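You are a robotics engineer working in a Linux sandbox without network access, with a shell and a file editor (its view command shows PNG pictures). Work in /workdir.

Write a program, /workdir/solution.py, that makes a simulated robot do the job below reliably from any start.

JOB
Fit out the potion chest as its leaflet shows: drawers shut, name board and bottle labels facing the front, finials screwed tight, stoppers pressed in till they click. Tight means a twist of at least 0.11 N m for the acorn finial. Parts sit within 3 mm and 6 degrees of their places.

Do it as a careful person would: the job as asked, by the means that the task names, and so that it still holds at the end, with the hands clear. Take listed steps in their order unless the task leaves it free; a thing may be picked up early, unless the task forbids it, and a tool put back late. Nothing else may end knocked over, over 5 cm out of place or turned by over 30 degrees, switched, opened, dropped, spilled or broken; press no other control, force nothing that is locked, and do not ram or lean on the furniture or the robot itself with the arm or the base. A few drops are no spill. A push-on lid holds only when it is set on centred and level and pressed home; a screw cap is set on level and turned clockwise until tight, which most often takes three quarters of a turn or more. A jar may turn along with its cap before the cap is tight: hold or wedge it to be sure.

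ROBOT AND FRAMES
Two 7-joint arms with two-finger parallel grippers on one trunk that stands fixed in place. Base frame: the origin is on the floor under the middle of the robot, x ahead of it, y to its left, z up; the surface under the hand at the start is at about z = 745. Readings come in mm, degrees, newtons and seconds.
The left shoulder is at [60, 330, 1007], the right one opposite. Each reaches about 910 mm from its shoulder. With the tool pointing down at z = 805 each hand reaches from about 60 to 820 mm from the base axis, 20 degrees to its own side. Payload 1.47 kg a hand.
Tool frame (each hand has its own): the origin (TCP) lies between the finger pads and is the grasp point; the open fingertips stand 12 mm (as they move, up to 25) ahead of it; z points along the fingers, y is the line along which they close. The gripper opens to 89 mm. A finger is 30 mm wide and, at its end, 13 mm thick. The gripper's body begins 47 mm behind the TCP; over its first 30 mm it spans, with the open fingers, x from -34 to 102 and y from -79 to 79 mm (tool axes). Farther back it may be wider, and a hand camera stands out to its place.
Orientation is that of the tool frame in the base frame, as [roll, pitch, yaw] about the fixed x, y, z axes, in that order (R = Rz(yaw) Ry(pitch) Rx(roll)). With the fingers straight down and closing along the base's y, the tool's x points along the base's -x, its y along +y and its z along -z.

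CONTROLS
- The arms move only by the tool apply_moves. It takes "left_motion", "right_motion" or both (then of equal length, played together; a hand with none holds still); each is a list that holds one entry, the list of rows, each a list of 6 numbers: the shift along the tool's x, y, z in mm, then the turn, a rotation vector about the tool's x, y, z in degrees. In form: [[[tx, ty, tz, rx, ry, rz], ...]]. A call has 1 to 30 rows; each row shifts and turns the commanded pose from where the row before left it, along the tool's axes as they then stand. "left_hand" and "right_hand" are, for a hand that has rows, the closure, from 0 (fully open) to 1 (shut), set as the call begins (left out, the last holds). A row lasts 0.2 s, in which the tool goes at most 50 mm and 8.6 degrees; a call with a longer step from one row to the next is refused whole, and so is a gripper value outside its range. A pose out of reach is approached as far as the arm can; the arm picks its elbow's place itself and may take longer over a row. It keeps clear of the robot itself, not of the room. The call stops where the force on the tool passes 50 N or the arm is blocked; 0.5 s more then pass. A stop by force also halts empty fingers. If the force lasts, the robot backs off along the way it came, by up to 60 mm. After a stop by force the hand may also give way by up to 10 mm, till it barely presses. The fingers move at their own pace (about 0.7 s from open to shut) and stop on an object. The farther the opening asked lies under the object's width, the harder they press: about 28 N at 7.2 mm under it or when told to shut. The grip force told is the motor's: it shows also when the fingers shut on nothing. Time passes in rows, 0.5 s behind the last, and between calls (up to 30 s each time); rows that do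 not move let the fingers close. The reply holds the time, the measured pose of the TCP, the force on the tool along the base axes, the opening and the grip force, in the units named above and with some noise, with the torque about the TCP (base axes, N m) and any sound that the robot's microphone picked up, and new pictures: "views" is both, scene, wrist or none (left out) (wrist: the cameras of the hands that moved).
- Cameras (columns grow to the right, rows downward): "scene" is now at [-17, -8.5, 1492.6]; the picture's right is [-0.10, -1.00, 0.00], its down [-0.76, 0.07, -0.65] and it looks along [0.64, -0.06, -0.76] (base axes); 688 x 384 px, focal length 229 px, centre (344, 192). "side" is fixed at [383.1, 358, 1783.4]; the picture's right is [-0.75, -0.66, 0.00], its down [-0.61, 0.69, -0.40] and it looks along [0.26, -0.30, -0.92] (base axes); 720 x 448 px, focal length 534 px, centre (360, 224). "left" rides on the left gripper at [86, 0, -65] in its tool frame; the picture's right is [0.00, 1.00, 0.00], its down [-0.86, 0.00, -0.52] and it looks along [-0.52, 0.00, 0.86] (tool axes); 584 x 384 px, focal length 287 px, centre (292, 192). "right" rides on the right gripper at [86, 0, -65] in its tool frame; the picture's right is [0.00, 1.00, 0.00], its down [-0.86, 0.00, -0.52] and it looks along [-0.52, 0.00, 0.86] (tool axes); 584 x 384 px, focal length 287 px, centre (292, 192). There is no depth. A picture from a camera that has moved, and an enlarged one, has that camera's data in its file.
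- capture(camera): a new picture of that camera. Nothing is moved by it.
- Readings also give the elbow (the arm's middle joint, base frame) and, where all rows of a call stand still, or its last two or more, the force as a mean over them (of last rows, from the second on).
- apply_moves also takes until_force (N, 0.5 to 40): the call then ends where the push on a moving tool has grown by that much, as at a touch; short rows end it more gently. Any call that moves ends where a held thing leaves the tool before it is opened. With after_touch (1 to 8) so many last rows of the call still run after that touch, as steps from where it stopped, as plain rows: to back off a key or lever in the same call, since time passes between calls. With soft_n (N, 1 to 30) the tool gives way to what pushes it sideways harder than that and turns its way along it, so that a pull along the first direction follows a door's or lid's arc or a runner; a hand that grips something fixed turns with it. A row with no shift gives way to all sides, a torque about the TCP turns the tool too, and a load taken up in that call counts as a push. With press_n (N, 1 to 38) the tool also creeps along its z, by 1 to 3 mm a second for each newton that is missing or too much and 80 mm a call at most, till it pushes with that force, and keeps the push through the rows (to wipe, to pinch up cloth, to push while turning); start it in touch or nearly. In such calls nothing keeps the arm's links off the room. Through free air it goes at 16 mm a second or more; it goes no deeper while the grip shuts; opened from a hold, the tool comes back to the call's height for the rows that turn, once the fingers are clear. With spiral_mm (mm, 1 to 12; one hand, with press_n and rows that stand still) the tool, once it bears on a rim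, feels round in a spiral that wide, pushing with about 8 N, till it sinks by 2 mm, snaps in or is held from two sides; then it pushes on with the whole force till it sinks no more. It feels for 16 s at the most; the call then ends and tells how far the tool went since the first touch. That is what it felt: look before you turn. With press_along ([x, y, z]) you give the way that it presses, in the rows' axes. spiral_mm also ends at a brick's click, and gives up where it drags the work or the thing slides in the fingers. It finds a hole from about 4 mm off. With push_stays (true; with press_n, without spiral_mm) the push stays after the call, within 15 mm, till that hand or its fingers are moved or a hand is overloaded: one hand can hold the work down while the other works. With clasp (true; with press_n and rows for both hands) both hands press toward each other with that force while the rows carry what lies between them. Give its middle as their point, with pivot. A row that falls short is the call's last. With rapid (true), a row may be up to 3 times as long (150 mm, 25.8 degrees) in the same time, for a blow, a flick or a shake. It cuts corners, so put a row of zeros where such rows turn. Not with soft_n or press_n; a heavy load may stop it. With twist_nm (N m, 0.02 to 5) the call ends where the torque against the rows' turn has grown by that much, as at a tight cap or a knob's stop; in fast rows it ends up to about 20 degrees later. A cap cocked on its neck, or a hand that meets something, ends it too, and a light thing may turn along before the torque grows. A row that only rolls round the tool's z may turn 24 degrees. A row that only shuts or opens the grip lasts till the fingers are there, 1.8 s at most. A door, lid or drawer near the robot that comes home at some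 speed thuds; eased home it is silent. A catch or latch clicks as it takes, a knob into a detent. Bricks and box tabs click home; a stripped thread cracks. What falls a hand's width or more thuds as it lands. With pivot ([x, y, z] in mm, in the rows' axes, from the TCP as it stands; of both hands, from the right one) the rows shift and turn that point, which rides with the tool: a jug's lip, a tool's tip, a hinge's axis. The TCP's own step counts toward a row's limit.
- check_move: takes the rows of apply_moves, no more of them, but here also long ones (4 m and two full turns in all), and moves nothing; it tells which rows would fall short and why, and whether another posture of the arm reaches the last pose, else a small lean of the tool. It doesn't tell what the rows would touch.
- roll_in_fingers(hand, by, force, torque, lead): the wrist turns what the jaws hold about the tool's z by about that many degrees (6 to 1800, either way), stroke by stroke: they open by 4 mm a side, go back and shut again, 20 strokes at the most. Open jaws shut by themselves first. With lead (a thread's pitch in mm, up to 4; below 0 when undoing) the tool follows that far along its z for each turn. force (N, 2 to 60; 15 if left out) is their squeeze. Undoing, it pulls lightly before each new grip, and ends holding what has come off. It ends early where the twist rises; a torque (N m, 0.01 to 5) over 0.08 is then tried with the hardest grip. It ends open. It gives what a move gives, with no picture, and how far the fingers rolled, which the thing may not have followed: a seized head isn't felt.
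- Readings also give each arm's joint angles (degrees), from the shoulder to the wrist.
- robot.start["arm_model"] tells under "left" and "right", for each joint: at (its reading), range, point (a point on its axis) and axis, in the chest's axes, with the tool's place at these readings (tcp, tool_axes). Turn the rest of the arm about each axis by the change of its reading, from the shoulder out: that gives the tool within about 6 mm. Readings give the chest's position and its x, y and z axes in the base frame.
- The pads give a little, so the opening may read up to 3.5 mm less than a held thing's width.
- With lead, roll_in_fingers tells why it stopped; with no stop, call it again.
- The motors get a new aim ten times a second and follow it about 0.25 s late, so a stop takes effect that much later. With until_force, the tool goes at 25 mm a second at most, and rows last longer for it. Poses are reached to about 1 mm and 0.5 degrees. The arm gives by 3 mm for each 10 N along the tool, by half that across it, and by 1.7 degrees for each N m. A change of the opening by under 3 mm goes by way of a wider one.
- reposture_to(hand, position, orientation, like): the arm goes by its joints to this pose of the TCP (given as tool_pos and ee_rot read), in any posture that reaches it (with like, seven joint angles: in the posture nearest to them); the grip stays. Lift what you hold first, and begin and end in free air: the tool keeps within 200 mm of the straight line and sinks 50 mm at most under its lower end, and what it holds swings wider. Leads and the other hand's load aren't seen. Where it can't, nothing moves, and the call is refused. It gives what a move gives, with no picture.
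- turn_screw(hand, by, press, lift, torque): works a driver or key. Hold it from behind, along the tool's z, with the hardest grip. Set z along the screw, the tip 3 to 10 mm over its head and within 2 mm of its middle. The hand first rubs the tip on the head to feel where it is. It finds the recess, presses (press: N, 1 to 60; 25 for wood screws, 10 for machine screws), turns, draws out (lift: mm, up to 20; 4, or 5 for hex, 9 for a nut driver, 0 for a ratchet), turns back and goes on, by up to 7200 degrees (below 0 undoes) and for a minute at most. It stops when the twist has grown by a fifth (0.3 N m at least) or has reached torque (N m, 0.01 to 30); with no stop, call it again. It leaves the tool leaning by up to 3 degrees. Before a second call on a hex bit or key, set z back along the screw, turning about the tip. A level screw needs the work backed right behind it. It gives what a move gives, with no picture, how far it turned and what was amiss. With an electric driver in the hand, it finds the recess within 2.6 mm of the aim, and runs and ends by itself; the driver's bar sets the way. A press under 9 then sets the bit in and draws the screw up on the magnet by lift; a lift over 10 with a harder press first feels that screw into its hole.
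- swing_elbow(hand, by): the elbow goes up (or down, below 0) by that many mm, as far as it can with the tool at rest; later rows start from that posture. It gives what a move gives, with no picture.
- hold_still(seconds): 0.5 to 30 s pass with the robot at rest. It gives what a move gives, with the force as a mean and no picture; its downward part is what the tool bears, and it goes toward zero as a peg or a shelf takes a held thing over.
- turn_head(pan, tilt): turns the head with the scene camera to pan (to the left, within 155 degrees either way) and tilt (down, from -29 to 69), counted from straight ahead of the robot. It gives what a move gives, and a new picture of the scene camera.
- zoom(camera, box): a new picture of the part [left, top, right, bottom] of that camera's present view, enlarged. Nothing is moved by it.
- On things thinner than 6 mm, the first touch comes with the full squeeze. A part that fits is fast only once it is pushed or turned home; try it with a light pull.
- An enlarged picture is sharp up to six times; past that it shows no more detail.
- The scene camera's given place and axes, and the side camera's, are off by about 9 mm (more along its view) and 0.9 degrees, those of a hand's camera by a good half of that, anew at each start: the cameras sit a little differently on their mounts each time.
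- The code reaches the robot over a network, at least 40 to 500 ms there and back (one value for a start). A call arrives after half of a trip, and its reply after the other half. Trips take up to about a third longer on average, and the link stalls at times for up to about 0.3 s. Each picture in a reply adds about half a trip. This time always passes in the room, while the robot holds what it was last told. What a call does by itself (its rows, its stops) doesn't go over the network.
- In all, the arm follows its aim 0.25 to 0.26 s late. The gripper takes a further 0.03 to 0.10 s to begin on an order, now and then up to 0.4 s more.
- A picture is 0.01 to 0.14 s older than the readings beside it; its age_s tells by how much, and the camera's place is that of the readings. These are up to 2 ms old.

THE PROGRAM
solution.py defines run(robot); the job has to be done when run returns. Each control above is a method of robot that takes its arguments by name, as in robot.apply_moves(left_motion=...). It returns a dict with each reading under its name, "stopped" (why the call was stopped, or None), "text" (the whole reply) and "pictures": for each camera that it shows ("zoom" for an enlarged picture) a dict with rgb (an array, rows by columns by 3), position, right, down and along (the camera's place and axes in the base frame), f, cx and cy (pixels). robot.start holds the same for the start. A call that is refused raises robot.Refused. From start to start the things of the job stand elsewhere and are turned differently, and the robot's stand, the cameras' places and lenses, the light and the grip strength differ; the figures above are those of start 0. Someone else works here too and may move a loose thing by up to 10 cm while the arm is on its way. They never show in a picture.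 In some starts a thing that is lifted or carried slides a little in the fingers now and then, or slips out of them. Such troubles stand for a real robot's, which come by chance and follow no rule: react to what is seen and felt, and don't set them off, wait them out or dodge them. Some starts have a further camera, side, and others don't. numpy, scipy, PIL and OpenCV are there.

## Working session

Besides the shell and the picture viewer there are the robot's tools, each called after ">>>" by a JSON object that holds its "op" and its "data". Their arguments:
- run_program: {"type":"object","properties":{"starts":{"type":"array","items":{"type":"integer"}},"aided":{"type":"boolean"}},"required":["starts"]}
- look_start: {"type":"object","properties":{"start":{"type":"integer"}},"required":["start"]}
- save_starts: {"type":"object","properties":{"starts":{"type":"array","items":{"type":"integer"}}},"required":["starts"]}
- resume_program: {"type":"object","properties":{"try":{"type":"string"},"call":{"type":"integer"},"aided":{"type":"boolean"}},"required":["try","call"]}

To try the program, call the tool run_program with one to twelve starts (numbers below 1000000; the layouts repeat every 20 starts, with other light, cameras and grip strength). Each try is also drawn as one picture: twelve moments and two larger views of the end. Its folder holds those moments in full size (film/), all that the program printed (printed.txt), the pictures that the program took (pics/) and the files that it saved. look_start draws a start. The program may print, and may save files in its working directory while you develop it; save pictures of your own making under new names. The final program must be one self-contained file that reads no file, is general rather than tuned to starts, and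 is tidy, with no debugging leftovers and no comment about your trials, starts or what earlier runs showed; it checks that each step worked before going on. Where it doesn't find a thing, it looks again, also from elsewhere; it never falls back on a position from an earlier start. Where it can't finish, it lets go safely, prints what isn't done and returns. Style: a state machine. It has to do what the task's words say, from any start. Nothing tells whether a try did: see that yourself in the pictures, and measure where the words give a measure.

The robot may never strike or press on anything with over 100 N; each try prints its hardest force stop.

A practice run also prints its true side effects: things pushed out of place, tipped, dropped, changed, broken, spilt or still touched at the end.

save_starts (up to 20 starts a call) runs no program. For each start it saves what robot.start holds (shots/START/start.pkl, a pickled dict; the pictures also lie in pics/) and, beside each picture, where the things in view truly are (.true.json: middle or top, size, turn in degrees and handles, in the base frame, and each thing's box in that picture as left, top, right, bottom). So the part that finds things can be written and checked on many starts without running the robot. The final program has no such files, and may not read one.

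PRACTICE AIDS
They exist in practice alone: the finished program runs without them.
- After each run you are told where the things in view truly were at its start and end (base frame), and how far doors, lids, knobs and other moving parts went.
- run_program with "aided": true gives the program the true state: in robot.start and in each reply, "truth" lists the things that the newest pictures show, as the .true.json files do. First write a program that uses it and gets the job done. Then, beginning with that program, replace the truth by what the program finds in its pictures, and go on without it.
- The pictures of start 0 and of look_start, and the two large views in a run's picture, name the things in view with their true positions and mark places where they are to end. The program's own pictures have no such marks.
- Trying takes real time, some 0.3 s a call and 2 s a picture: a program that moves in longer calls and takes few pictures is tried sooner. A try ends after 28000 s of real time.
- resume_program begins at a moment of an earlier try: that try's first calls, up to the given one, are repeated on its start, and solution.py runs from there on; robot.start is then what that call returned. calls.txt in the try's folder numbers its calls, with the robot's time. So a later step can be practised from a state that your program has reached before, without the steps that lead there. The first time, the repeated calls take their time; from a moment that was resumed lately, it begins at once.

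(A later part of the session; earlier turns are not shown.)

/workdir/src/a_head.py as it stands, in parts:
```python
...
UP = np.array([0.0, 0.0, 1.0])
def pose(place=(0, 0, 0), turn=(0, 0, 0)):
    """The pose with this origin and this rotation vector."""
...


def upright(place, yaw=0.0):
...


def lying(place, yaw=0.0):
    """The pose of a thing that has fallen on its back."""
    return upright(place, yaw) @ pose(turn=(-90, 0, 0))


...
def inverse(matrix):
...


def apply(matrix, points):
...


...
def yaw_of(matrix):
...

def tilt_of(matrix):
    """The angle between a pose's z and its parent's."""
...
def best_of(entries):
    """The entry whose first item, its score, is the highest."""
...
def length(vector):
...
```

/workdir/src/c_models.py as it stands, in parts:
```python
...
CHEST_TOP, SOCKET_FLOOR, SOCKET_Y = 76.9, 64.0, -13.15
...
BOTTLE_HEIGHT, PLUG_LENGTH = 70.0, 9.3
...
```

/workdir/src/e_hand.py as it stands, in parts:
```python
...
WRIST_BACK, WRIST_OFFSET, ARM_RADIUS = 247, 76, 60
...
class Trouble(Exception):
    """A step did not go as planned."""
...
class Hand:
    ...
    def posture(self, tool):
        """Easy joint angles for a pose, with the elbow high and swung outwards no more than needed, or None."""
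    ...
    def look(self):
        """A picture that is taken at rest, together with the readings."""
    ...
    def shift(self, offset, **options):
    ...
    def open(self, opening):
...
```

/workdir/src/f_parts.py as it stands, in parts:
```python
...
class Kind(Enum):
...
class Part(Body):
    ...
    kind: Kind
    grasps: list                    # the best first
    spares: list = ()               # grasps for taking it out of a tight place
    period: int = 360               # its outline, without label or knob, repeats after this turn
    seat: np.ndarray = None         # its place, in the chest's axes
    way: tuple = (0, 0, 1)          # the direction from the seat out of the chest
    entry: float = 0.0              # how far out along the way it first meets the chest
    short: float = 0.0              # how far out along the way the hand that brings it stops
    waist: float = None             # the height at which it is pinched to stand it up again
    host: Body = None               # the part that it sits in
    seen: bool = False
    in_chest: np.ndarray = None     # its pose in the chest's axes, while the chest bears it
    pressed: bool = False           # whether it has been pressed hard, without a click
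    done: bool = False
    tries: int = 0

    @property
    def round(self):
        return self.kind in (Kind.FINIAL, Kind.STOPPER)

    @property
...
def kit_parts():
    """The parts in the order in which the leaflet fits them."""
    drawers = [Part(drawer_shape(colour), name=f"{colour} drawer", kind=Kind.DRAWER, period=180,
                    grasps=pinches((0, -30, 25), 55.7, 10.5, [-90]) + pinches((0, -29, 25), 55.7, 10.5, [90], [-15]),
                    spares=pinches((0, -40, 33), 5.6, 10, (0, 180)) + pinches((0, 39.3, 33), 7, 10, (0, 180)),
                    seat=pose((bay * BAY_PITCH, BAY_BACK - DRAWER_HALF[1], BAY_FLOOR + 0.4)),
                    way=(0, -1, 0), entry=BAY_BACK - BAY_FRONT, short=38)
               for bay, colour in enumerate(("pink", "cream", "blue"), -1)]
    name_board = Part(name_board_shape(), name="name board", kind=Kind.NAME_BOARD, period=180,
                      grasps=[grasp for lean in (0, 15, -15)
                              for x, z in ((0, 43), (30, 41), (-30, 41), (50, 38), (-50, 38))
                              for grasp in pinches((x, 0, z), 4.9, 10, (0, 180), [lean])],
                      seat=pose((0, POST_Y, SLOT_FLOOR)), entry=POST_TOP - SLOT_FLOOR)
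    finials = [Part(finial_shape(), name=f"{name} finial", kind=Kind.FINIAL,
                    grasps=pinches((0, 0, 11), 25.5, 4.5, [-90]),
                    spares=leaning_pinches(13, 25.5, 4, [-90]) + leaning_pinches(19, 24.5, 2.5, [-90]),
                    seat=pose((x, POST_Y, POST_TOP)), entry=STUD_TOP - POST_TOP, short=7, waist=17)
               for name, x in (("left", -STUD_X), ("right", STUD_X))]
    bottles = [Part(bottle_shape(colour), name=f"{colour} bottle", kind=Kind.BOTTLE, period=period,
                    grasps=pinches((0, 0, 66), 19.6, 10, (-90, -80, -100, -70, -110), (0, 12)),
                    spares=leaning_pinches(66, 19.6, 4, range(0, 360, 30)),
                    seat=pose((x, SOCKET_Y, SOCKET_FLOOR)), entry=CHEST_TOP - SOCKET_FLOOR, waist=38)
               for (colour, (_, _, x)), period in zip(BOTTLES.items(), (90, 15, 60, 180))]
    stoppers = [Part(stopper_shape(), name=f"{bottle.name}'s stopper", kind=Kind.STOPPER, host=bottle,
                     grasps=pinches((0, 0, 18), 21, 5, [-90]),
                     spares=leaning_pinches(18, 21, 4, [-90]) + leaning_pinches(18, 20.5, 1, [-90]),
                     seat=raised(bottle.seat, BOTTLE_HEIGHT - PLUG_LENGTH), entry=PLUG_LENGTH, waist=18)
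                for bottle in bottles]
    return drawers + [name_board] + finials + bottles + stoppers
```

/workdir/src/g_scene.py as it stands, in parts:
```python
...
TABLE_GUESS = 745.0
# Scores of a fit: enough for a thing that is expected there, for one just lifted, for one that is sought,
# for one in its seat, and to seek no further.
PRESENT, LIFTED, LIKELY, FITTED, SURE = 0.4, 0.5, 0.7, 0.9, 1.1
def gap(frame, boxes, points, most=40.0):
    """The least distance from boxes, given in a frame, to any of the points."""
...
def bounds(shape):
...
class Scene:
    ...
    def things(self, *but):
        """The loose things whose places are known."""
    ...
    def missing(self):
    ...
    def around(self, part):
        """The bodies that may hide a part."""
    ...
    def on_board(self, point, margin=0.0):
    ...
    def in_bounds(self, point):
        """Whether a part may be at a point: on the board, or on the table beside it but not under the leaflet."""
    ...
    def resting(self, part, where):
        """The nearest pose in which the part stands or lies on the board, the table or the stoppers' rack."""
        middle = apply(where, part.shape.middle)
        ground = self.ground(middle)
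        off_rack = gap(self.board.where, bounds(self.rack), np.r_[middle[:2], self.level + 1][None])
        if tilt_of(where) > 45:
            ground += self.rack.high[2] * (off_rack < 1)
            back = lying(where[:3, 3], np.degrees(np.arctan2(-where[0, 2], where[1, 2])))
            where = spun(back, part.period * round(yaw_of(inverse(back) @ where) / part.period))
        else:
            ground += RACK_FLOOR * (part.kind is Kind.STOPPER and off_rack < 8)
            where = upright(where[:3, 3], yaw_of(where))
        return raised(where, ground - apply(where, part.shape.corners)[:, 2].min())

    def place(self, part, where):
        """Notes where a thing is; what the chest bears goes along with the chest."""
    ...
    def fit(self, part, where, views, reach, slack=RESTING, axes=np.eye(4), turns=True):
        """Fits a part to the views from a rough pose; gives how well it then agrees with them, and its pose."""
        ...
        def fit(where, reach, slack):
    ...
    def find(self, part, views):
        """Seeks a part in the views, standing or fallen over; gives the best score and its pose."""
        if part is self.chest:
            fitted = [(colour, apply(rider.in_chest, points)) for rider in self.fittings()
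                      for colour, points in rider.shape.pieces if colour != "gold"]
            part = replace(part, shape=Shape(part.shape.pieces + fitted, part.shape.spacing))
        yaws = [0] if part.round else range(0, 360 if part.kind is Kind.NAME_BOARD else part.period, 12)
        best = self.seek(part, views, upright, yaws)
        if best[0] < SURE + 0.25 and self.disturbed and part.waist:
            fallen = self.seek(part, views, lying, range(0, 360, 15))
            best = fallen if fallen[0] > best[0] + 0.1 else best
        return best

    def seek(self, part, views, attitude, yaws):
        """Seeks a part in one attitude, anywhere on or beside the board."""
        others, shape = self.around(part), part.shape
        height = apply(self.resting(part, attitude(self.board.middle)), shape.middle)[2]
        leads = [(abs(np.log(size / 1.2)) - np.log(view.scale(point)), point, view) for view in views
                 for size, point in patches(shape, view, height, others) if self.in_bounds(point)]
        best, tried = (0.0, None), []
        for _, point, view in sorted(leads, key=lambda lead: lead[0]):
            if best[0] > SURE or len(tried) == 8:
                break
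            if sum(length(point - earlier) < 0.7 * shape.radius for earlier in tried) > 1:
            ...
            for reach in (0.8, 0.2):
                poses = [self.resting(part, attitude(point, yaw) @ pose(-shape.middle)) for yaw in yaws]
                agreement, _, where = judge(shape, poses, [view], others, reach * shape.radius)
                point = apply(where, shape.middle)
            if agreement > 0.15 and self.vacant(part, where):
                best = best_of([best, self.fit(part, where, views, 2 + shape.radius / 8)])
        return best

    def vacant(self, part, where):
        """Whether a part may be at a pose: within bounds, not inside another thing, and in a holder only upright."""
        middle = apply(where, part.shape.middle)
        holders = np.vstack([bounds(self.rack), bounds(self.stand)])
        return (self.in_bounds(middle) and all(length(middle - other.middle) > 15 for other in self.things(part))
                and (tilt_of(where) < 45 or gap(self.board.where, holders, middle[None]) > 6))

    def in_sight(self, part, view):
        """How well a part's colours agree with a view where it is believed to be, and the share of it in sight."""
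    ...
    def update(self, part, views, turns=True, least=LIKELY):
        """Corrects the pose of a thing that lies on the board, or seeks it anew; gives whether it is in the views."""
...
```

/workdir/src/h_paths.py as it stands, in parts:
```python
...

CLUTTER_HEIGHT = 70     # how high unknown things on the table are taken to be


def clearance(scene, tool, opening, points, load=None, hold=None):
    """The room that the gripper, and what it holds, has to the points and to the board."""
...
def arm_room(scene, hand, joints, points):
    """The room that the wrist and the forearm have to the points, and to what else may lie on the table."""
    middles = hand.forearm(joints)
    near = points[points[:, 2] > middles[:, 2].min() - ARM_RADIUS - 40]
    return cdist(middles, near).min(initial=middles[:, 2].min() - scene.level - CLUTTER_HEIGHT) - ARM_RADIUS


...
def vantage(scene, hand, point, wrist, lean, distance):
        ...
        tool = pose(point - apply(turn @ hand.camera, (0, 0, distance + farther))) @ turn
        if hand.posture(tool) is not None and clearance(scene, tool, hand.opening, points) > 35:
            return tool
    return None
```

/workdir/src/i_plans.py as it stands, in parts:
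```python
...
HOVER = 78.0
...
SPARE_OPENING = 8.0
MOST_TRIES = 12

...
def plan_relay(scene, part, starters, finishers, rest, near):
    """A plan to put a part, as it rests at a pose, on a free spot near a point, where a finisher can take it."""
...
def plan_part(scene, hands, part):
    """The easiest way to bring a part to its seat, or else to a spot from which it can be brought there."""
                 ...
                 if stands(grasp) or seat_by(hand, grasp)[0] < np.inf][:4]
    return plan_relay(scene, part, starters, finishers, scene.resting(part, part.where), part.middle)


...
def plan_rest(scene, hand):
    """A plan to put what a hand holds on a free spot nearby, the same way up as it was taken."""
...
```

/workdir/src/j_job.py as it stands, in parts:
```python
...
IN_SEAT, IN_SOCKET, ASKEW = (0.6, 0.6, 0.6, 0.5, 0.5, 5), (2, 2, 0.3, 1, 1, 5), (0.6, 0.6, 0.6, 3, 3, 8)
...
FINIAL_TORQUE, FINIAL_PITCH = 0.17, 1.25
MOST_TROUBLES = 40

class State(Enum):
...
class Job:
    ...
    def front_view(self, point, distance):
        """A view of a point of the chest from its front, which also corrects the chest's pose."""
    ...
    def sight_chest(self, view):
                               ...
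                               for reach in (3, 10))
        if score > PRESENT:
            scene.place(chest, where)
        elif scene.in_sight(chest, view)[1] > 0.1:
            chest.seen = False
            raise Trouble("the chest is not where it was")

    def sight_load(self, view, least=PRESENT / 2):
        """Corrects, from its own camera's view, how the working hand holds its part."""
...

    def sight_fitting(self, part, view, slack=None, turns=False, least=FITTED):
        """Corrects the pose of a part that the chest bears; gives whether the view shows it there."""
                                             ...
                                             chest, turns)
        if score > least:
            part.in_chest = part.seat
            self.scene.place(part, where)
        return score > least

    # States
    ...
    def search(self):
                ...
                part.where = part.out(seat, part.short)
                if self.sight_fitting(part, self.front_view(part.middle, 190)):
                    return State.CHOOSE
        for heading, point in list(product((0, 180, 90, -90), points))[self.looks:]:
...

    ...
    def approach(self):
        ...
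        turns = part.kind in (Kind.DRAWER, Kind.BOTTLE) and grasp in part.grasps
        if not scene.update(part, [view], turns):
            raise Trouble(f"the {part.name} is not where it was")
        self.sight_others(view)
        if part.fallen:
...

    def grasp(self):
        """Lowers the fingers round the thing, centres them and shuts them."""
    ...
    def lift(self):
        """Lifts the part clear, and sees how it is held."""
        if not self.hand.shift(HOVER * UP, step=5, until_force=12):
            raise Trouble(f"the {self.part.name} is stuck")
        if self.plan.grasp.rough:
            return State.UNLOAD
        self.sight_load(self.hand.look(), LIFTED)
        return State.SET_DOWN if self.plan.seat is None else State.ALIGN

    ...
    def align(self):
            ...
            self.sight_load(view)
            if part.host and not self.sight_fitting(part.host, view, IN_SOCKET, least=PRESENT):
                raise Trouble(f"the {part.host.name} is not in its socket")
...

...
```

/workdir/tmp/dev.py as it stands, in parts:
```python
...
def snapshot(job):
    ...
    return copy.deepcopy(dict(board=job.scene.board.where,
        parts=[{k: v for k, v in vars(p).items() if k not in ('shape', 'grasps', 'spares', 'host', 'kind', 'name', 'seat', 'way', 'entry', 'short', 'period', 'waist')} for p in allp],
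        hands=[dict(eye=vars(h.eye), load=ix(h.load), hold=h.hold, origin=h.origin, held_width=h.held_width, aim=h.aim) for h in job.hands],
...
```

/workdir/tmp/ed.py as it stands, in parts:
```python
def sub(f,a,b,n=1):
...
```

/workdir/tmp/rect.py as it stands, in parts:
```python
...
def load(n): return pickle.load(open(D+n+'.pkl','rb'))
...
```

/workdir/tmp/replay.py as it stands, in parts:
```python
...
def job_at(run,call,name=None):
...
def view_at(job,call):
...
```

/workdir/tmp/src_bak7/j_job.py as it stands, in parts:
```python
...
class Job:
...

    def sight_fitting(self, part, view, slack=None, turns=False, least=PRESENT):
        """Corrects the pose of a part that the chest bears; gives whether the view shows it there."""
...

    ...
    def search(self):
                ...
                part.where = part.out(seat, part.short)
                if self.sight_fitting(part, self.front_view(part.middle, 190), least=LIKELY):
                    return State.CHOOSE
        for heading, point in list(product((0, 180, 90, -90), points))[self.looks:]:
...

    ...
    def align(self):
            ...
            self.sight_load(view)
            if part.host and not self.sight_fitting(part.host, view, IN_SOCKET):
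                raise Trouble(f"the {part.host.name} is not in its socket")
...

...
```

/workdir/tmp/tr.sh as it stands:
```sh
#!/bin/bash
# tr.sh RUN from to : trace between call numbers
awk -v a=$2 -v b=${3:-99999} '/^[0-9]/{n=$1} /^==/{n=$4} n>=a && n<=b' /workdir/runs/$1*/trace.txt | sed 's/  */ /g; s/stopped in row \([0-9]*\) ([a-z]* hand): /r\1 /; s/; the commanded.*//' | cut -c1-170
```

```bash
cd /workdir/tmp; cat > t52.py <<'EOF'
from replay import *
import collections
rows=[]
for d in sorted(glob.glob('/workdir/runs/03[0-9]_*')+glob.glob('/workdir/runs/041_*')):
    try: start,log=pickle.load(open(d+'/log.pkl','rb')); states=pickle.load(open(d+'/states.pkl','rb'))
    except Exception as e: continue
    ns=[s[0] for s in states]
    for i,(n,kw,r) in enumerate(log):
        if isinstance(r,str) or 'left_tool_pos' not in r: continue
        side=kw.get('hand') or ('left' if 'left_motion' in kw else 'right' if 'right_motion' in kw else None)
        if side is None: continue
        st=states[np.searchsorted(ns,i+1)-1][1]
        rows.append((os.path.basename(d),i+1,st,side,np.array(r[side+'_joint angles']),np.array(r[side+'_elbow']),'leant' in r['text'],int(d.split('start')[1])%20))
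pickle.dump(rows,open('elb.pkl','wb'))
print(len(rows))
for L in range(20):
    out=[]
    for side in('left','right'):
        v=[r for r in rows if r[7]==L and r[3]==side]
        if not v: continue
        a=max(v,key=lambda r:abs(r[5][1])); b=min(v,key=lambda r:r[5][0])
        out.append(f"{side} maxy {np.round(a[5])} {a[2][:4]} minx {np.round(b[5])} {b[2][:4]}")
    print(L,*out,sum(r[6] for r in rows if r[7]==L))
EOF
python t52.py; ls ../runs/041_start168/ ../runs/041_start168/film; ls ../shots | head -30
```

```text
34352
0 left maxy [  89.  440. 1283.] ALIG minx [ -56.  337. 1280.] SEAR right maxy [ 100. -428. 1285.] ALIG minx [ -52. -333. 1286.] SURV 0
1 left maxy [ -34.  392. 1282.] SURV minx [ -38.  385. 1280.] SURV right maxy [  54. -559. 1198.] SEAR minx [-158. -378. 1204.] APPR 0
2 left maxy [ 210.  499. 1204.] SEAR minx [ -52.  460. 1255.] APPR right maxy [ -51. -413. 1272.] APPR minx [-145. -360. 1221.] APPR 0
3 left maxy [  -2.  403. 1289.] SEAR minx [ -41.  352. 1287.] SEAR right maxy [ -29. -445. 1268.] SEAR minx [-144. -402. 1208.] SEAR 0
4 left maxy [ -28.  482. 1248.] SEAR minx [ -80.  366. 1267.] SEAR right maxy [ -36. -464. 1257.] SEAR minx [-125. -409. 1229.] SEAR 0
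5 left maxy [ -36.  490. 1239.] SEAR minx [ -84.  370. 1263.] SEAR right maxy [  -7. -503. 1242.] SEAR minx [-140. -407. 1212.] SEAR 0
6 left maxy [  94.  451. 1275.] ALIG minx [ -38.  281. 1281.] APPR right maxy [ -36. -390. 1283.] SURV minx [ -52. -330. 1281.] SURV 0
7 left maxy [ -33.  392. 1282.] SURV minx [ -47.  334. 1286.] FINI right maxy [ -16. -394. 1285.] CALI minx [ -65. -319. 1278.] APPR 0
8 left maxy [ -31.  521. 1217.] APPR minx [-152.  405. 1201.] SEAR right maxy [  78. -528. 1230.] SEAR minx [ -95. -384. 1256.] SEAR 12
9 left maxy [ -31.  484. 1243.] SEAR minx [ -81.  365. 1268.] SEAR right maxy [ -14. -503. 1235.] SEAR minx [-151. -379. 1208.] SEAR 0
10 left maxy [ 270.  413. 1204.] GRAS minx [ -37.  279. 1286.] APPR right maxy [ -35. -390. 1281.] SURV minx [ -54. -329. 1284.] SURV 0
11 left maxy [  -9.  455. 1268.] SEAR minx [ -62.  364. 1277.] SEAR right maxy [ 274. -510. 1114.] LIFT minx [-129. -332. 1239.] APPR 0
12 left maxy [ -36.  391. 1282.] SURV minx [ -36.  278. 1286.] APPR right maxy [ 199. -429. 1254.] PRES minx [ -51. -331. 1280.] SURV 0
13 left maxy [  62.  405. 1294.] LIFT minx [ -38.  385. 1284.] SURV right maxy [ -70. -458. 1241.] SEAR minx [-143. -416. 1209.] SEAR 0
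14 left maxy [ -34.  390. 1281.] SURV minx [ -39.  277. 1282.] APPR right maxy [  48. -552. 1206.] SEAR minx [-127. -336. 1240.] LIFT 0
15 left maxy [ -33.  394. 1285.] SURV minx [ -37.  280. 1286.] APPR right maxy [ -35. -390. 1282.] SURV minx [ -50. -336. 1285.] SURV 0
16 left maxy [ -95.  446. 1234.] SEAR minx [ -96.  446. 1234.] SEAR right maxy [ 235. -495. 1185.] APPR minx [-134. -243. 1216.] SEAR 0
17 left maxy [ -46.  420. 1270.] CALI minx [ -63.  341. 1278.] CALI right maxy [ -33. -389. 1282.] SURV minx [ -51. -335. 1286.] SURV 0
18 left maxy [ -35.  390. 1284.] SURV minx [ -43.  342. 1292.] APPR right maxy [ -38. -390. 1286.] SURV minx [ -51. -332. 1283.] SURV 0
19 left maxy [ -16.  526. 1220.] RECO minx [ -94.  382. 1256.] RECO right maxy [ -24. -488. 1243.] RECO minx [-151. -406. 1206.] RECO 0
../runs/041_start168/:
calls.txt
film
film.png
log.pkl
pics
printed.txt
solution.py
states.pkl
trace.txt

../runs/041_start168/film:
00_0s.png
01_56s.png
02_115s.png
03_206s.png
04_320s.png
05_435s.png
06_699s.png
07_969s.png
08_1194s.png
09_1474s.png
10_1726s.png
11_2076s.png
0
1
10
11
12
13
14
15
16
17
18
19
2
20
21
22
23
24
25
26
27
28
29
3
30
31
32
33
34
35
```

```bash
cd /workdir/tmp; ls ../shots/8/pics; python - <<'EOF'
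import cv2,glob,numpy as np
ims=[]
for s in (8,1,5,14,9,19):
    f=glob.glob(f'/workdir/shots/{s}/pics/*scene.png')
    ims.append(cv2.imread(f[0]))
cv2.imwrite('pic.png',np.vstack([np.hstack(ims[:2]),np.hstack(ims[2:4]),np.hstack(ims[4:])]))
EOF
```

```text
000_left.json
000_left.png
000_left.true.json
000_right.json
000_right.png
000_right.true.json
000_scene.json
000_scene.png
000_scene.true.json
000_side.json
000_side.png
000_side.true.json
```

View /workdir/tmp/pic.png

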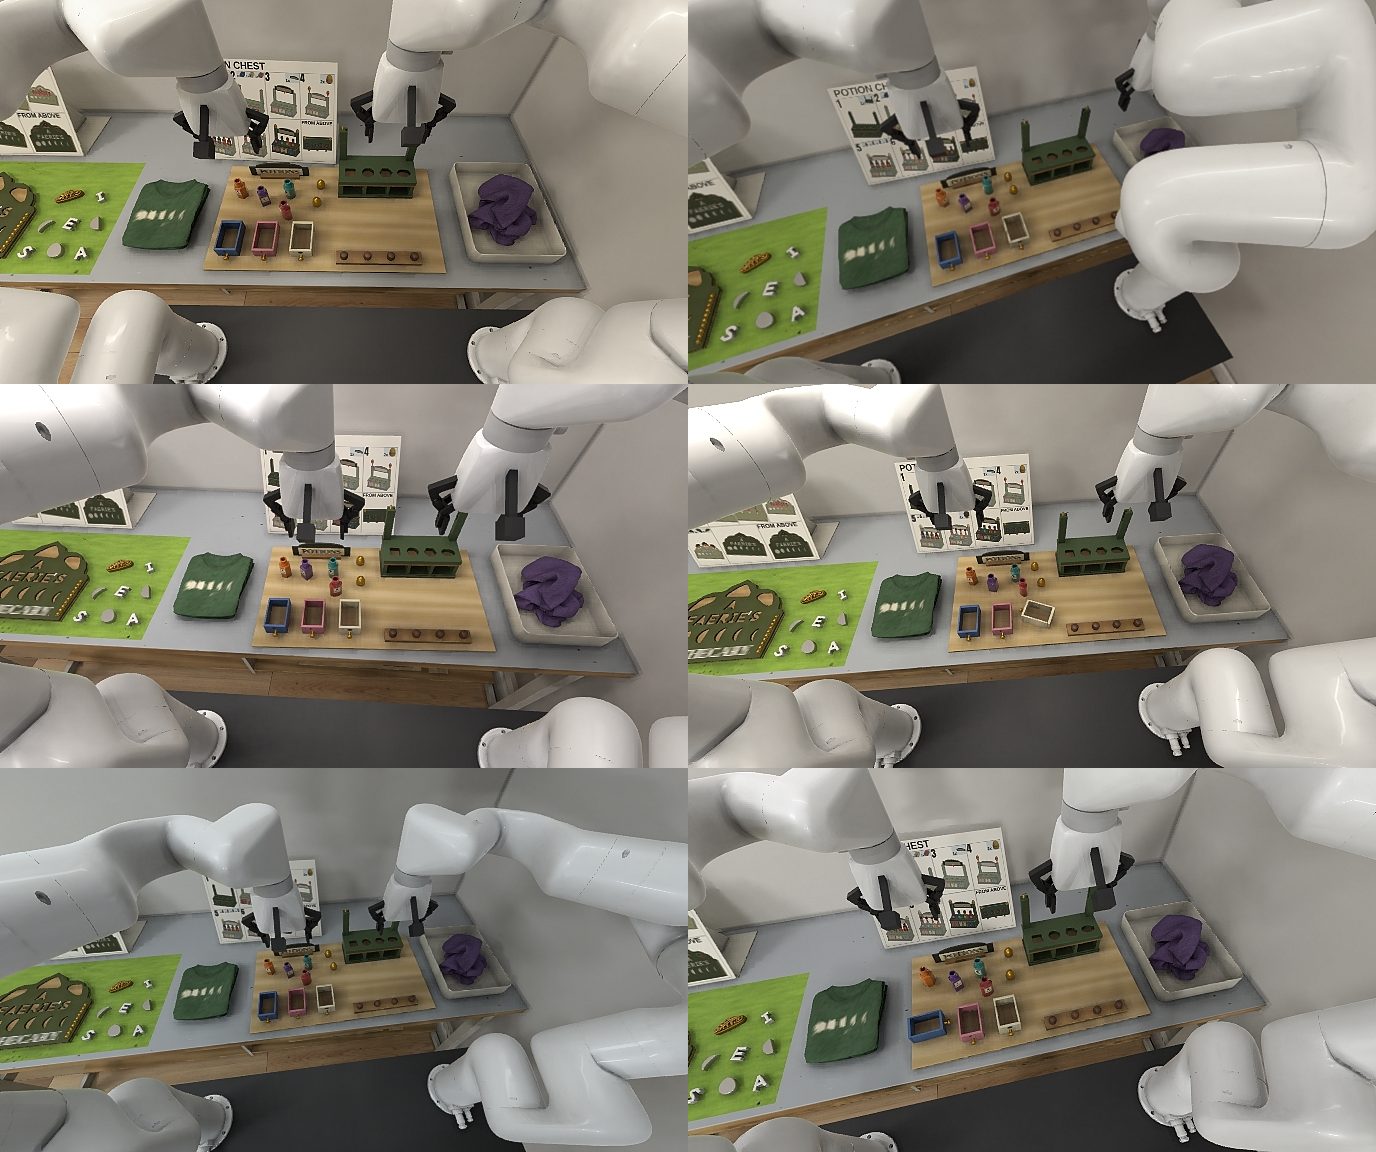

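View /workdir/runs/041_start168/film.png

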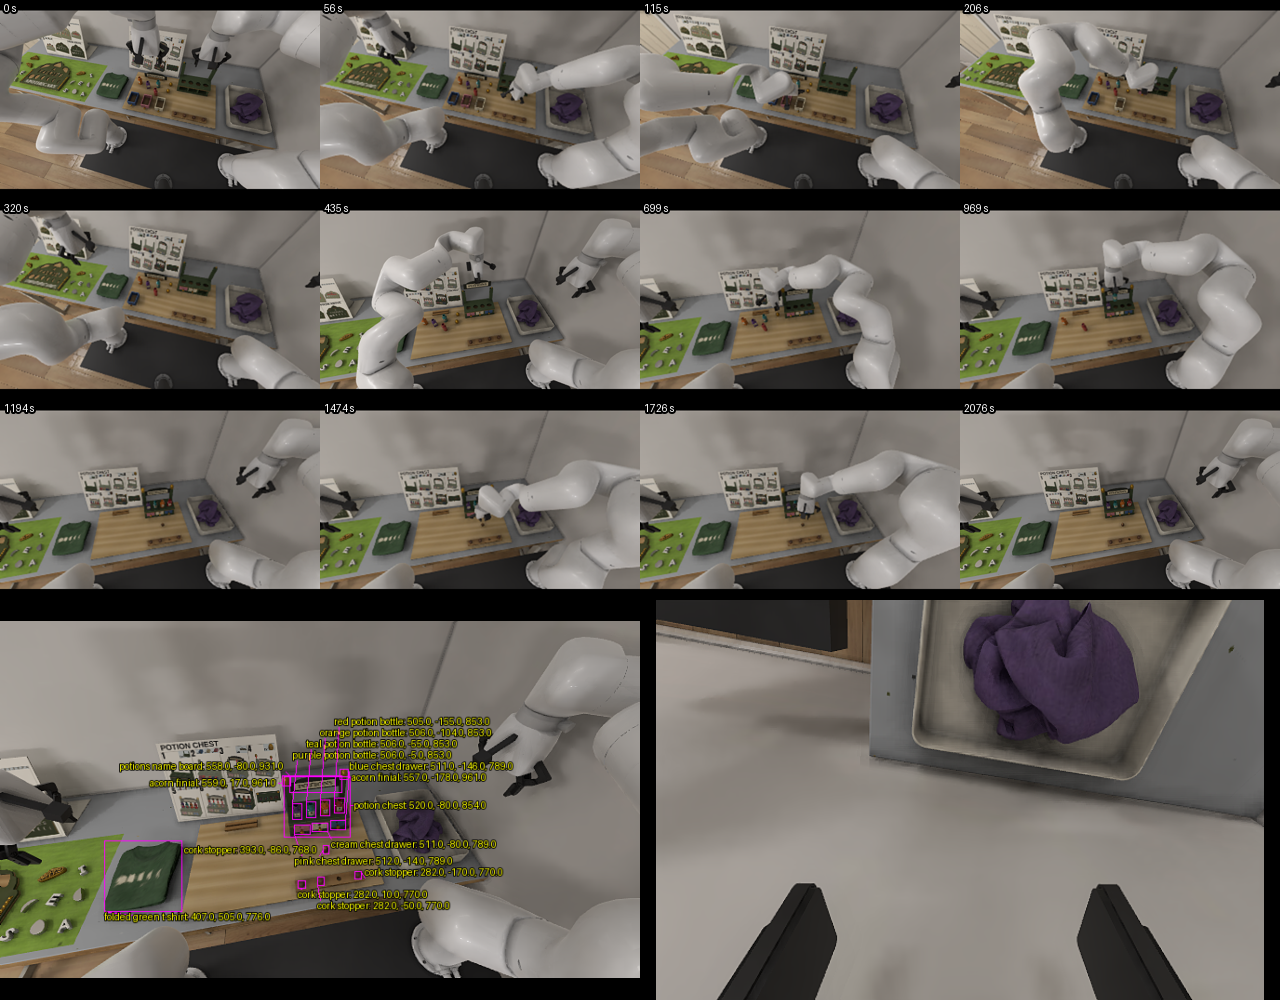

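```bash
cd /workdir/tmp; cat > t53.py <<'EOF'
from replay import *
rows=pickle.load(open('elb.pkl','rb'))
B={}
for d in set(r[0] for r in rows):
    B[d]=pickle.load(open(f'/workdir/runs/{d}/states.pkl','rb'))[-1][2]['board']
out=[(apply(inverse(B[r[0]]),r[5]),r) for r in rows if r[3]=='right']
seen=set()
for p,r in sorted(out,key=lambda e:-e[0][0]):
    k=(r[0],r[2],r[6],round(p[0]/8))
    if k in seen: continue
    seen.add(k); print(r[0],r[1],r[2],np.round(p),np.round(r[5]),r[6])
    if len(seen)>17: break
L={}
for d,b in B.items(): L[int(d.split('start')[1])%20]=b
for l in sorted(L):
    b=inverse(L[l]); print(l, 'yaw',round(yaw_of(L[l])+90),'shoulder u',round(apply(b,(60,-330,1007))[0]),'park u',round(apply(b,(330,-490,1097))[0]), 'elbow(-30,-470)',round(apply(b,(-30,-470,1097))[0]),'(250,-470)',round(apply(b,(250,-470,1097))[0]))
EOF
python t53.py
```

```text
041_start168 598 SEARCH [ 591. -336.  470.] [  78. -528. 1230.] False
041_start168 597 SEARCH [ 591. -337.  466.] [  76. -528. 1227.] True
038_start148 787 SEARCH [ 582. -440.  469.] [ -24. -521. 1224.] True
041_start168 421 SEARCH [ 581. -446.  459.] [ -32. -518. 1219.] True
041_start168 535 SEARCH [ 581. -439.  460.] [ -25. -518. 1220.] False
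041_start168 536 APPROACH [ 581. -439.  460.] [ -25. -518. 1220.] False
041_start168 422 SEARCH [ 579. -442.  461.] [ -28. -516. 1222.] False
041_start168 631 SEARCH [ 579. -444.  461.] [ -30. -516. 1221.] True
038_start148 744 SEARCH [ 578. -442.  467.] [ -26. -517. 1222.] True
038_start148 745 SEARCH [ 578. -442.  467.] [ -26. -517. 1222.] False
041_start168 479 SEARCH [ 571. -461.  460.] [ -48. -508. 1220.] True
041_start168 596 SEARCH [ 549. -416.  491.] [  -2. -486. 1252.] False
041_start168 386 SEARCH [ 546. -430.  491.] [ -16. -483. 1251.] False
038_start148 559 SEARCH [ 532. -447.  501.] [ -31. -471. 1256.] False
038_start148 561 APPROACH [ 531. -449.  503.] [ -33. -470. 1257.] False
038_start148 576 SEARCH [ 517. -435.  513.] [ -19. -456. 1267.] False
038_start148 578 APPROACH [ 517. -435.  513.] [ -19. -456. 1267.] False
038_start148 607 SEARCH [ 499. -461.  510.] [ -45. -438. 1265.] False
0 yaw 3 shoulder u 305 park u 479 elbow(-30,-470) 441 (250,-470) 455
1 yaw 0 shoulder u 196 park u 354 elbow(-30,-470) 336 (250,-470) 334
2 yaw 0 shoulder u 266 park u 426 elbow(-30,-470) 406 (250,-470) 406
3 yaw 2 shoulder u 173 park u 341 elbow(-30,-470) 310 (250,-470) 319
4 yaw 1 shoulder u 260 park u 423 elbow(-30,-470) 399 (250,-470) 402
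5 yaw 2 shoulder u 275 park u 443 elbow(-30,-470) 412 (250,-470) 421
6 yaw 0 shoulder u 340 park u 500 elbow(-30,-470) 480 (250,-470) 480
7 yaw -2 shoulder u 227 park u 378 elbow(-30,-470) 370 (250,-470) 361
8 yaw 0 shoulder u 391 park u 550 elbow(-30,-470) 531 (250,-470) 531
9 yaw 2 shoulder u 258 park u 427 elbow(-30,-470) 395 (250,-470) 404
10 yaw -1 shoulder u 392 park u 546 elbow(-30,-470) 534 (250,-470) 528
11 yaw 0 shoulder u 230 park u 392 elbow(-30,-470) 369 (250,-470) 372
12 yaw 0 shoulder u 235 park u 397 elbow(-30,-470) 374 (250,-470) 376
13 yaw 2 shoulder u 214 park u 382 elbow(-30,-470) 352 (250,-470) 360
14 yaw 0 shoulder u 240 park u 400 elbow(-30,-470) 379 (250,-470) 380
15 yaw -1 shoulder u 275 park u 431 elbow(-30,-470) 417 (250,-470) 412
16 yaw 0 shoulder u 314 park u 475 elbow(-30,-470) 453 (250,-470) 454
17 yaw 1 shoulder u 375 park u 538 elbow(-30,-470) 514 (250,-470) 517
18 yaw -1 shoulder u 378 park u 535 elbow(-30,-470) 519 (250,-470) 516
19 yaw 1 shoulder u 257 park u 423 elbow(-30,-470) 395 (250,-470) 401
```

```bash
cd /workdir/tmp; cp -r ../src src_bak8; cat ed.py; cat > e1.py <<'EOF'
from ed import sub
# 1 thresholds
sub('j_job.py', "slack=None, turns=False, least=FITTED):", "slack=None, turns=False, least=PRESENT):")
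sub('j_job.py', """        if score > least:
            part.in_chest = part.seat
            self.scene.place(part, where)
        return score > least
""", """        there = score > (FITTED if part.pressed else least)
        if there:
            part.in_chest = part.seat
            self.scene.place(part, where)
        return there
""")
sub('j_job.py', "self.sight_fitting(part, self.front_view(part.middle, 190)):\n                    return State.CHOOSE",
    "self.sight_fitting(part, self.front_view(part.middle, 190), least=LIKELY):\n                    return State.CHOOSE")
sub('j_job.py', "view, IN_SOCKET, least=PRESENT):", "view, IN_SOCKET):")
sub('g_scene.py', """# Scores of a fit: enough for a thing that is expected there, for one just lifted, for one that is sought,
# for one in its seat, and to seek no further.""", """# Scores of a fit: enough for a thing that is expected there, for a small one picked up again, for one that is
# sought, for a stopper that has not clicked, and to seek no further.""")
# 6 lift
sub('j_job.py', """        if not self.hand.shift(HOVER * UP, step=5, until_force=12):
            raise Trouble(f"the {self.part.name} is stuck")
        if self.plan.grasp.rough:
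            return State.UNLOAD
        self.sight_load(self.hand.look(), LIFTED)
""", """        hand, part, hold = self.hand, self.part, self.hand.hold
        if not hand.shift(HOVER * UP, step=5, until_force=12):
            raise Trouble(f"the {part.name} is stuck")
        if self.plan.grasp.rough:
            return State.UNLOAD
        self.sight_load(hand.look(), LIFTED if part.round and part.tries > 1 else PRESENT / 2)
        if part.kind is Kind.BOTTLE and self.plan.seat is not None and hand.hold[2, 3] > hold[2, 3] + 6:
            self.plan = plan_rest(self.scene, hand)     # it has slid, and hangs by its lip
""")
# 3 grasp
sub('j_job.py', """        if score > PRESENT:
            scene.place(part, where)
        elif scene.in_sight(part, view)[1] > 0.3:
            part.seen = False
""", """        agreement, share = scene.in_sight(part, view)
        if score > PRESENT:
            scene.place(part, where)
        elif share > 0.3 and agreement < -0.3:
            part.seen = False
""")
# 2 wall
sub('h_paths.py', """CLUTTER_HEIGHT = 70     # how high unknown things on the table are taken to be
""", """CLUTTER_HEIGHT = 70     # how high unknown things on the table are taken to be
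ELBOW_LIMIT = 545       # how far right of the project board's middle an elbow may go, short of the side wall
""")
sub('h_paths.py', '''    """The room that the wrist and the forearm have to the points, and to what else may lie on the table."""''',
 '''    """The room that the arm has to the points, to what else may lie on the table, and to the side wall."""''')
sub('h_paths.py', """    return cdist(middles, near).min(initial=middles[:, 2].min() - scene.level - CLUTTER_HEIGHT) - ARM_RADIUS
""", """    room = cdist(middles, near).min(initial=middles[:, 2].min() - scene.level - CLUTTER_HEIGHT) - ARM_RADIUS
    return min(room, ELBOW_LIMIT - apply(inverse(scene.board.where), middles[-1])[0])
""")
sub('h_paths.py', """        if hand.posture(tool) is not None and clearance(scene, tool, hand.opening, points) > 35:
            return tool
""", """        joints = hand.posture(tool) if clearance(scene, tool, hand.opening, points) > 35 else None
        if joints is not None and arm_room(scene, hand, joints, points) > 15:
            return tool
""")
# 4 attitudes
sub('a_head.py', '''def lying(place, yaw=0.0):
    """The pose of a thing that has fallen on its back."""
    return upright(place, yaw) @ pose(turn=(-90, 0, 0))
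''', '''def tipped(place, yaw, tilt):
    """The pose of a thing that has tipped over backwards."""
    return upright(place, yaw) @ pose(turn=(-tilt, 0, 0))
''')
sub('f_parts.py', """    waist: float = None             # the height at which it is pinched to stand it up again
""", """    tilts: tuple = ()               # the tilts at which it may come to rest after a fall
    waist: float = None             # the height at which it is pinched to stand it up again
""")
sub('f_parts.py', """    seen: bool = False
""", """    seen: bool = False
    misses: tuple = ()              # places at which a close look did not show it
""")
sub('f_parts.py', "short=7, waist=17)", "short=7, tilts=(90,), waist=17)")
sub('f_parts.py', "entry=CHEST_TOP - SOCKET_FLOOR, waist=38)", "entry=CHEST_TOP - SOCKET_FLOOR, tilts=(90,), waist=38)")
sub('f_parts.py', "entry=PLUG_LENGTH, waist=18)", "entry=PLUG_LENGTH,\n                     tilts=(90, 62, 175), waist=18)")
sub('g_scene.py', """            back = lying(where[:3, 3], np.degrees(np.arctan2(-where[0, 2], where[1, 2])))
""", """            tilt = min(part.tilts, key=lambda tilt: abs(tilt - tilt_of(where)), default=90)
            back = tipped(where[:3, 3], np.degrees(np.arctan2(-where[0, 2], where[1, 2])), tilt)
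""")
sub('g_scene.py', """        best = self.seek(part, views, upright, yaws)
        if best[0] < SURE + 0.25 and self.disturbed and part.waist:
            fallen = self.seek(part, views, lying, range(0, 360, 15))
            best = fallen if fallen[0] > best[0] + 0.1 else best
        return best

    def seek(self, part, views, attitude, yaws):
        \"\"\"Seeks a part in one attitude, anywhere on or beside the board.\"\"\"
        others, shape = self.around(part), part.shape
        height = apply(self.resting(part, attitude(self.board.middle)), shape.middle)[2]
""", """        best = self.seek(part, views, 0, yaws)
        for tilt in part.tilts if self.disturbed else ():
            if best[0] < SURE + 0.25:
                fallen = self.seek(part, views, tilt, range(0, 360, 15) if tilt < 135 else [0])
                best = fallen if fallen[0] > best[0] + 0.1 else best
        return best

    def seek(self, part, views, tilt, yaws):
        \"\"\"Seeks a part at one tilt, anywhere on or beside the board.\"\"\"
        others, shape = self.around(part), part.shape
        height = apply(self.resting(part, tipped(self.board.middle, 0, tilt)), shape.middle)[2]
""")
sub('g_scene.py', "attitude(point, yaw) @ pose(-shape.middle))", "tipped(point, yaw, tilt) @ pose(-shape.middle))")
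# 5 doubts
sub('g_scene.py', """            if agreement > 0.15 and self.vacant(part, where):
                best = best_of([best, self.fit(part, where, views, 2 + shape.radius / 8)])
        return best

    def vacant(self, part, where):
        \"\"\"Whether a part may be at a pose: within bounds, not inside another thing, and in a holder only upright.\"\"\"
        middle = apply(where, part.shape.middle)
        holders = np.vstack([bounds(self.rack), bounds(self.stand)])
        return (self.in_bounds(middle) and all(length(middle - other.middle) > 15 for other in self.things(part))
                and (tilt_of(where) < 45 or gap(self.board.where, holders, middle[None]) > 6))
""", """            if agreement > 0.15 and self.doubt(part, where) < np.inf:
                score, where = self.fit(part, where, views, 2 + shape.radius / 8)
                best = best_of([best, (score - self.doubt(part, where), where)])
        return best

    def doubt(self, part, where):
        \"\"\"How much speaks against a part being at a pose; infinite out of bounds or inside another thing.\"\"\"
        middle, holders = apply(where, part.shape.middle), np.vstack([bounds(self.rack), bounds(self.stand)])
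        to_holder = gap(self.board.where, holders, middle[None]) if tilt_of(where) > 45 else np.inf
        if to_holder < 6 or not self.in_bounds(middle) or any(length(middle - other.middle) < 19
                                                              for other in self.things(part)):
            return np.inf
        unusual = middle[2] > self.level + self.rack.high[2] and to_holder < 16 or not self.on_board(middle, 10)
        return 0.25 * unusual + 0.2 * sum(length(middle - miss) < 20 for miss in part.misses)
""")
sub('j_job.py', """        if not scene.update(part, [view], turns):
            raise""", """        if not scene.update(part, [view], turns):
            part.misses += (part.middle,)
            raise""")
sub('i_plans.py', """    return plan_relay(scene, part, starters, finishers, scene.resting(part, part.where), part.middle)
""", """    rest = scene.resting(part, part.where)
    if tilt_of(rest) > 135:
        rest = rest @ pose(turn=(60, 0, 0))     # let go at this slant, it falls from its head on to its side
    return plan_relay(scene, part, starters, finishers, rest, part.middle)
""")
# 7
sub('i_plans.py', "MOST_TRIES = 12", "MOST_TRIES = 20")
sub('j_job.py', "MOST_TROUBLES = 40", "MOST_TROUBLES = 60")
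EOF
python e1.py; cd ..; grep -n "lying\|vacant" src/*.py; sed -i "s/'period', 'waist')/'period', 'waist', 'tilts')/" tmp/dev.py; awk 'length>120{print FILENAME": "FNR}' src/*.py; ./build.sh dev; cat tmp/lib.py
```

```text
def sub(f,a,b,n=1):
    f='/workdir/src/'+f;s=open(f).read(); assert s.count(a)>=1,(f,a); open(f,'w').write(s.replace(a,b) if n==0 else s.replace(a,b,n))
2329 solution.py
import glob,pickle,json,sys,os,time
for _f in sorted(glob.glob('/workdir/src/[a-y]_*.py')): exec(compile(open(_f).read(),_f,'exec'),globals())
np.set_printoptions(precision=2,suppress=True,linewidth=200)
sys.path.insert(0,'/workdir/tmp')
CAM=np.eye(4);CAM[:3,:3]=np.array([[0,1,0],[-.8555,0,-.5177],[-.5177,0,.8555]]).T;CAM[:3,3]=(86,0,-65)
SH={'potion chest':chest_shape(),'potions name board':name_board_shape(),'acorn finial':finial_shape(),'cork stopper':stopper_shape()}
for c in('pink','cream','blue'): SH[c+' chest drawer']=drawer_shape(c)
for c in BOTTLES: SH[c+' potion bottle']=bottle_shape(c)
def mkview(p,eye,w=89):
    v=View(p,eye);v.tool=v.nominal@inverse(CAM);v.blinds=[Body(finger_shape(round(w)),v.tool)];return v
def truebodies(T):
    out=[]
    for t in T:
        if t['name'] in SH and not t.get('tilt'):
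            s=SH[t['name']];W=upright((0,0,0),t['yaw']);W[:3,3]=np.array(t['centre'])-apply(W,s.middle)
            if abs(W[2,3]-754.3)<1.5: W[2,3]=754.3
            b=Body(s,W);b.name=t['name'];out.append(b)
    return out
def overlay(v,bodies,others=(),k=2):
    im=cv2.resize(np.uint8(np.clip(v.image,0,255)),None,fx=k,fy=k,interpolation=cv2.INTER_CUBIC)
    for b in bodies:
        P,n,f,w=match_edges(b,v,[o for o in (*bodies,*others) if o is not b],2)
        U=v.project(apply(b.where,P))
        for u,e,ww in zip(U,np.abs(((U-f)*n).sum(1)),w):
            cv2.circle(im,(int(u[0]*k),int(u[1]*k)),1 if k>1 else 0,(0,255,0) if e<.9 and ww>.05 else (255,0,0),-1)
    return im
def show(ims,cols=2,name='m.png'):
    ims=list(ims)+[ims[0]*0]*(-len(ims)%cols)
    cv2.imwrite('/workdir/tmp/'+name,np.vstack([np.hstack(ims[i:i+cols]) for i in range(0,len(ims),cols)])[...,::-1])
PAL=np.array([(200,170,110),(150,150,160),(0,0,0),(130,85,40),(40,130,40),(255,255,210),(255,150,190),(40,90,255),(255,220,0),(150,0,220),(0,220,220),(255,120,0),(220,0,0),(90,30,30)])
def classes(v):
    P=colour_table()[v.cells];return np.uint8(P@PAL[:P.shape[-1]]+(1-P.sum(-1,keepdims=True))*np.array([255,255,255]))
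class Refused(Exception): pass
def logviews(run):
    "views of a logged run in order: (call number, side, view); hands"
    start,log=pickle.load(open(f'/workdir/runs/{run}/log.pkl','rb'))
    class R: pass
    R.start=start;H={k:Hand(R,k) for k in('left','right')};V=[]
    for i,(n,kw,r) in enumerate(log):
        if isinstance(r,str): continue
        if n=='capture' and kw['camera'] in H: v=H[kw['camera']].view(r);v.side=kw['camera'];v.call=i+1;v.truth=r.get('truth');v.opening=H[v.side].opening;V.append(v)
        elif 'left_tool_pos' in r: [h.read(r) for h in H.values()]
    return H,V
def errors(sc,T):
    E=[]
    for p in sc.things():
        b=min(T,key=lambda t:length(t['centre']-p.middle));E.append([*(p.middle-b['centre']),0 if p.round else wrap(yaw_of(p.where)-b['yaw'])])
    return np.array(E)
```

```bash
cd /workdir/tmp; cat > t54.py <<'EOF'
from replay import *
for run,calls in (('039_start153',(524,527)),('041_start163',(536,576)),('041_start168',(387,390))):
  for call in calls:
    job,st=job_at(run,call-1); v=view_at(job,call); p=job.part; sc=job.scene
    p=[q for q in sc.parts if not q.seen][0] if sc.missing() else p
    p.seen=False
    print(run,call,st.name,p.name,[(t['centre'],t.get('tilt')) for t in v.truth if 'cork' in t['name'] and t.get('tilt')])
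    t=time.time()
    for tilt in (0,90,62,175):
        s,w=sc.seek(p,[v],tilt,range(0,360,15) if 0<tilt<135 else [0]); print('   ',tilt,round(s,2),None if w is None else (apply(w,p.shape.middle),w[:3,2]))
    print('  ',round(time.time()-t,1),sc.update(p,[v]),p.middle,round(tilt_of(p.where)))
    if p.seen:
        t=time.time(); pl=plan_part(sc,job.hands,p); print('   plan',round(time.time()-t,1), pl and (pl.hand.side,round(pl.grasp.lean),pl.grasp.rough,pl.seat is None, None if pl.spot is None else (pl.spot[:3,3],round(tilt_of(pl.spot)),round(180-tilt_of(pl.spot@pl.grasp.tool)))))
EOF
python t54.py
```

```text
039_start153 524 SEARCH red bottle's stopper [([331.0, -347.0, 777.0], 90)]
    0 1.17 (array([ 330.07, -348.89,  769.9 ]), array([0., 0., 1.]))
    90 1.24 (array([ 331.33, -346.6 ,  776.55]), array([-0.65, -0.76,  0.  ]))
    62 1.0 (array([ 327.95, -352.01,  776.78]), array([0.36, 0.81, 0.47]))
    175 0.0 None
   4.2 True [ 330.07 -348.89  769.9 ] 0
   plan 1.1 ('right', 0, False, False, None)
039_start153 527 APPROACH red bottle's stopper [([331.0, -347.0, 777.0], 90)]
    0 1.02 (array([ 326.76, -350.04,  769.9 ]), array([-0.,  0.,  1.]))
    90 1.08 (array([ 330.63, -346.4 ,  776.55]), array([-0.61, -0.79,  0.  ]))
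    62 0.84 (array([ 330.66, -346.62,  776.78]), array([-0.37, -0.8 ,  0.47]))
    175 0.0 None
   4.7 True [ 326.76 -350.04  769.9 ] 0
   plan 0.8 ('right', 0, False, False, None)
041_start163 536 APPROACH orange bottle's stopper [([451.0, -308.0, 765.0], 62)]
    0 0.92 (array([ 450.32, -307.59,  767.31]), array([-0.,  0.,  1.]))
    90 0.97 (array([ 450.63, -307.88,  764.46]), array([-1.  , -0.01,  0.  ]))
    62 1.25 (array([ 450.85, -307.83,  764.69]), array([-0.88,  0.01,  0.47]))
    175 0.0 None
   2.8 True [ 450.85 -307.83  764.69] 62
   plan 1.5 ('right', 60, False, False, None)
041_start163 576 APPROACH orange bottle's stopper [([451.0, -308.0, 765.0], 62)]
    0 0.93 (array([ 450.48, -307.24,  767.31]), array([-0.,  0.,  1.]))
    90 0.91 (array([ 450.76, -307.54,  764.46]), array([-1.  , -0.04,  0.  ]))
    62 1.29 (array([ 451.07, -307.49,  764.69]), array([-0.88, -0.  ,  0.47]))
    175 0.0 None
   4.0 True [ 451.07 -307.49  764.69] 62
   plan 1.7 ('right', 60, False, False, None)
041_start168 387 SEARCH purple bottle's stopper [([393.0, -86.0, 768.0], 163)]
    0 0.0 None
    90 0.0 None
    62 0.89 (array([389.79, -85.98, 771.26]), array([-0.88, -0.06,  0.47]))
    175 1.07 (array([390.6 , -85.6 , 774.11]), array([-0.02,  0.09, -1.  ]))
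   7.5 True [390.6  -85.6  774.11] 175
   plan 72.1 None
041_start168 390 SEARCH purple bottle's stopper [([393.0, -86.0, 768.0], 163)]
    0 0.0 None
    90 0.86 (array([393.93, -88.26, 771.03]), array([-0.94,  0.34, -0.  ]))
    62 0.81 (array([391.33, -87.18, 771.26]), array([-0.79,  0.39,  0.47]))
    175 0.99 (array([391.31, -87.05, 774.11]), array([-0.02,  0.09, -1.  ]))
   6.5 True [391.31 -87.05 774.11] 175
   plan 69.2 None
```

```bash
cd /workdir/tmp; ./tr.sh 041_start168 0 24 | grep -v "  fit\| fit " | head -40; python - <<'EOF'
import glob,pickle,os
import numpy as np
out=[]
for d in sorted(glob.glob('/workdir/runs/03[0-9]_*')+glob.glob('/workdir/runs/041_*')):
    try: S=pickle.load(open(d+'/states.pkl','rb'))
    except Exception: continue
    out.append((os.path.basename(d),round(S[-1][2]['board'][2,3],1)))
print(len(out),[o for o in out if abs(o[1]-754.2)>0.8])
EOF
```

```text
== SURVEY call 0 left cpu 1
1 2s repos l [ 319.4 180.3 1139.8] F [ 0.2 -0.7 0.6] w 88.8 J7 -149.4 
2 capture left 
3 5s repos r [ 319.8 -179.8 1140.2] F [ 1.1 0.3 -0.2] w 88.9 J7 -150.3 
4 capture right 
5 19s repos r [ 368.1 -332. 1118.4] F [-1.2 -0.4 0.6] w 88.9 J7 -139.8 
6 21s repos r [ 329.8 -490.4 1097.1] F [ 0.2 -0.4 0.1] w 88.9 J7 -130.9 
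7 23s apply l [ 319.6 180.4 1139.8] F [-0.7 -0.7 -0.4] w 0.0 J7 -149.4 
8 25s repos l [418.8 26.8 875.7] F [0.6 0.3 0.6] w 0.0 J7 -89.0 
9 capture left 
10 30s apply l [418.3 27.6 798.4] F [ 0.6 0.3 -0.3] w 0.0 J7 -89.2 3.0 
11 33s apply l [419.1 26.4 784.9] F [-1.1 -0.1 0. ] w 0.0 J7 -89.0 3.0 ['r8 TOUCH
12 34s apply l [419.2 26.3 784.7] F [-0.7 -0.1 1.7] w 0.0 J7 -88.9 
13 36s apply l [417.6 27.8 875.3] F [0.2 0.1 0.4] w 0.0 J7 -89.6 
14 38s apply l [417.8 27.8 875.4] F [-0.4 0.3 0.1] w 88.7 J7 -89.6 
15 40s repos l [468.2 297.7 999. ] F [-0.3 0.2 0.6] w 88.7 J7 -110.2 
16 41s repos l [ 329.6 489.9 1096.7] F [-0.2 0. 1.1] w 88.7 J7 -130.2 
17 44s apply r [ 330.1 -490. 1097.2] F [ 0.2 -0.4 -0.1] w 0.0 J7 -130.5 
18 46s repos r [ 451.4 -321.3 994.3] F [-0.1 -0.3 0. ] w 0.0 J7 -110.2 
19 48s repos r [419.3 -94.1 876.4] F [-0.8 1.2 -0.8] w 0.0 J7 -89.5 
20 capture right 
21 53s apply r [420.1 -93.3 797.1] F [-0.4 0.5 -0.3] w 0.0 J7 -87.4 3.0 
22 56s apply r [420. -93.4 785. ] F [-1.2 -1.2 1.1] w 0.0 J7 -86.7 3.0 ['r9 TOUCH
23 57s apply r [420.4 -93.2 784.9] F [-1.1 -0.7 2.2] w 0.0 J7 -86.7 
24 59s apply r [420.5 -94. 874.9] F [-0.2 0.2 -0.2] w 0.0 J7 -90.8 
69 [('041_start168', np.float64(760.6))]
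```

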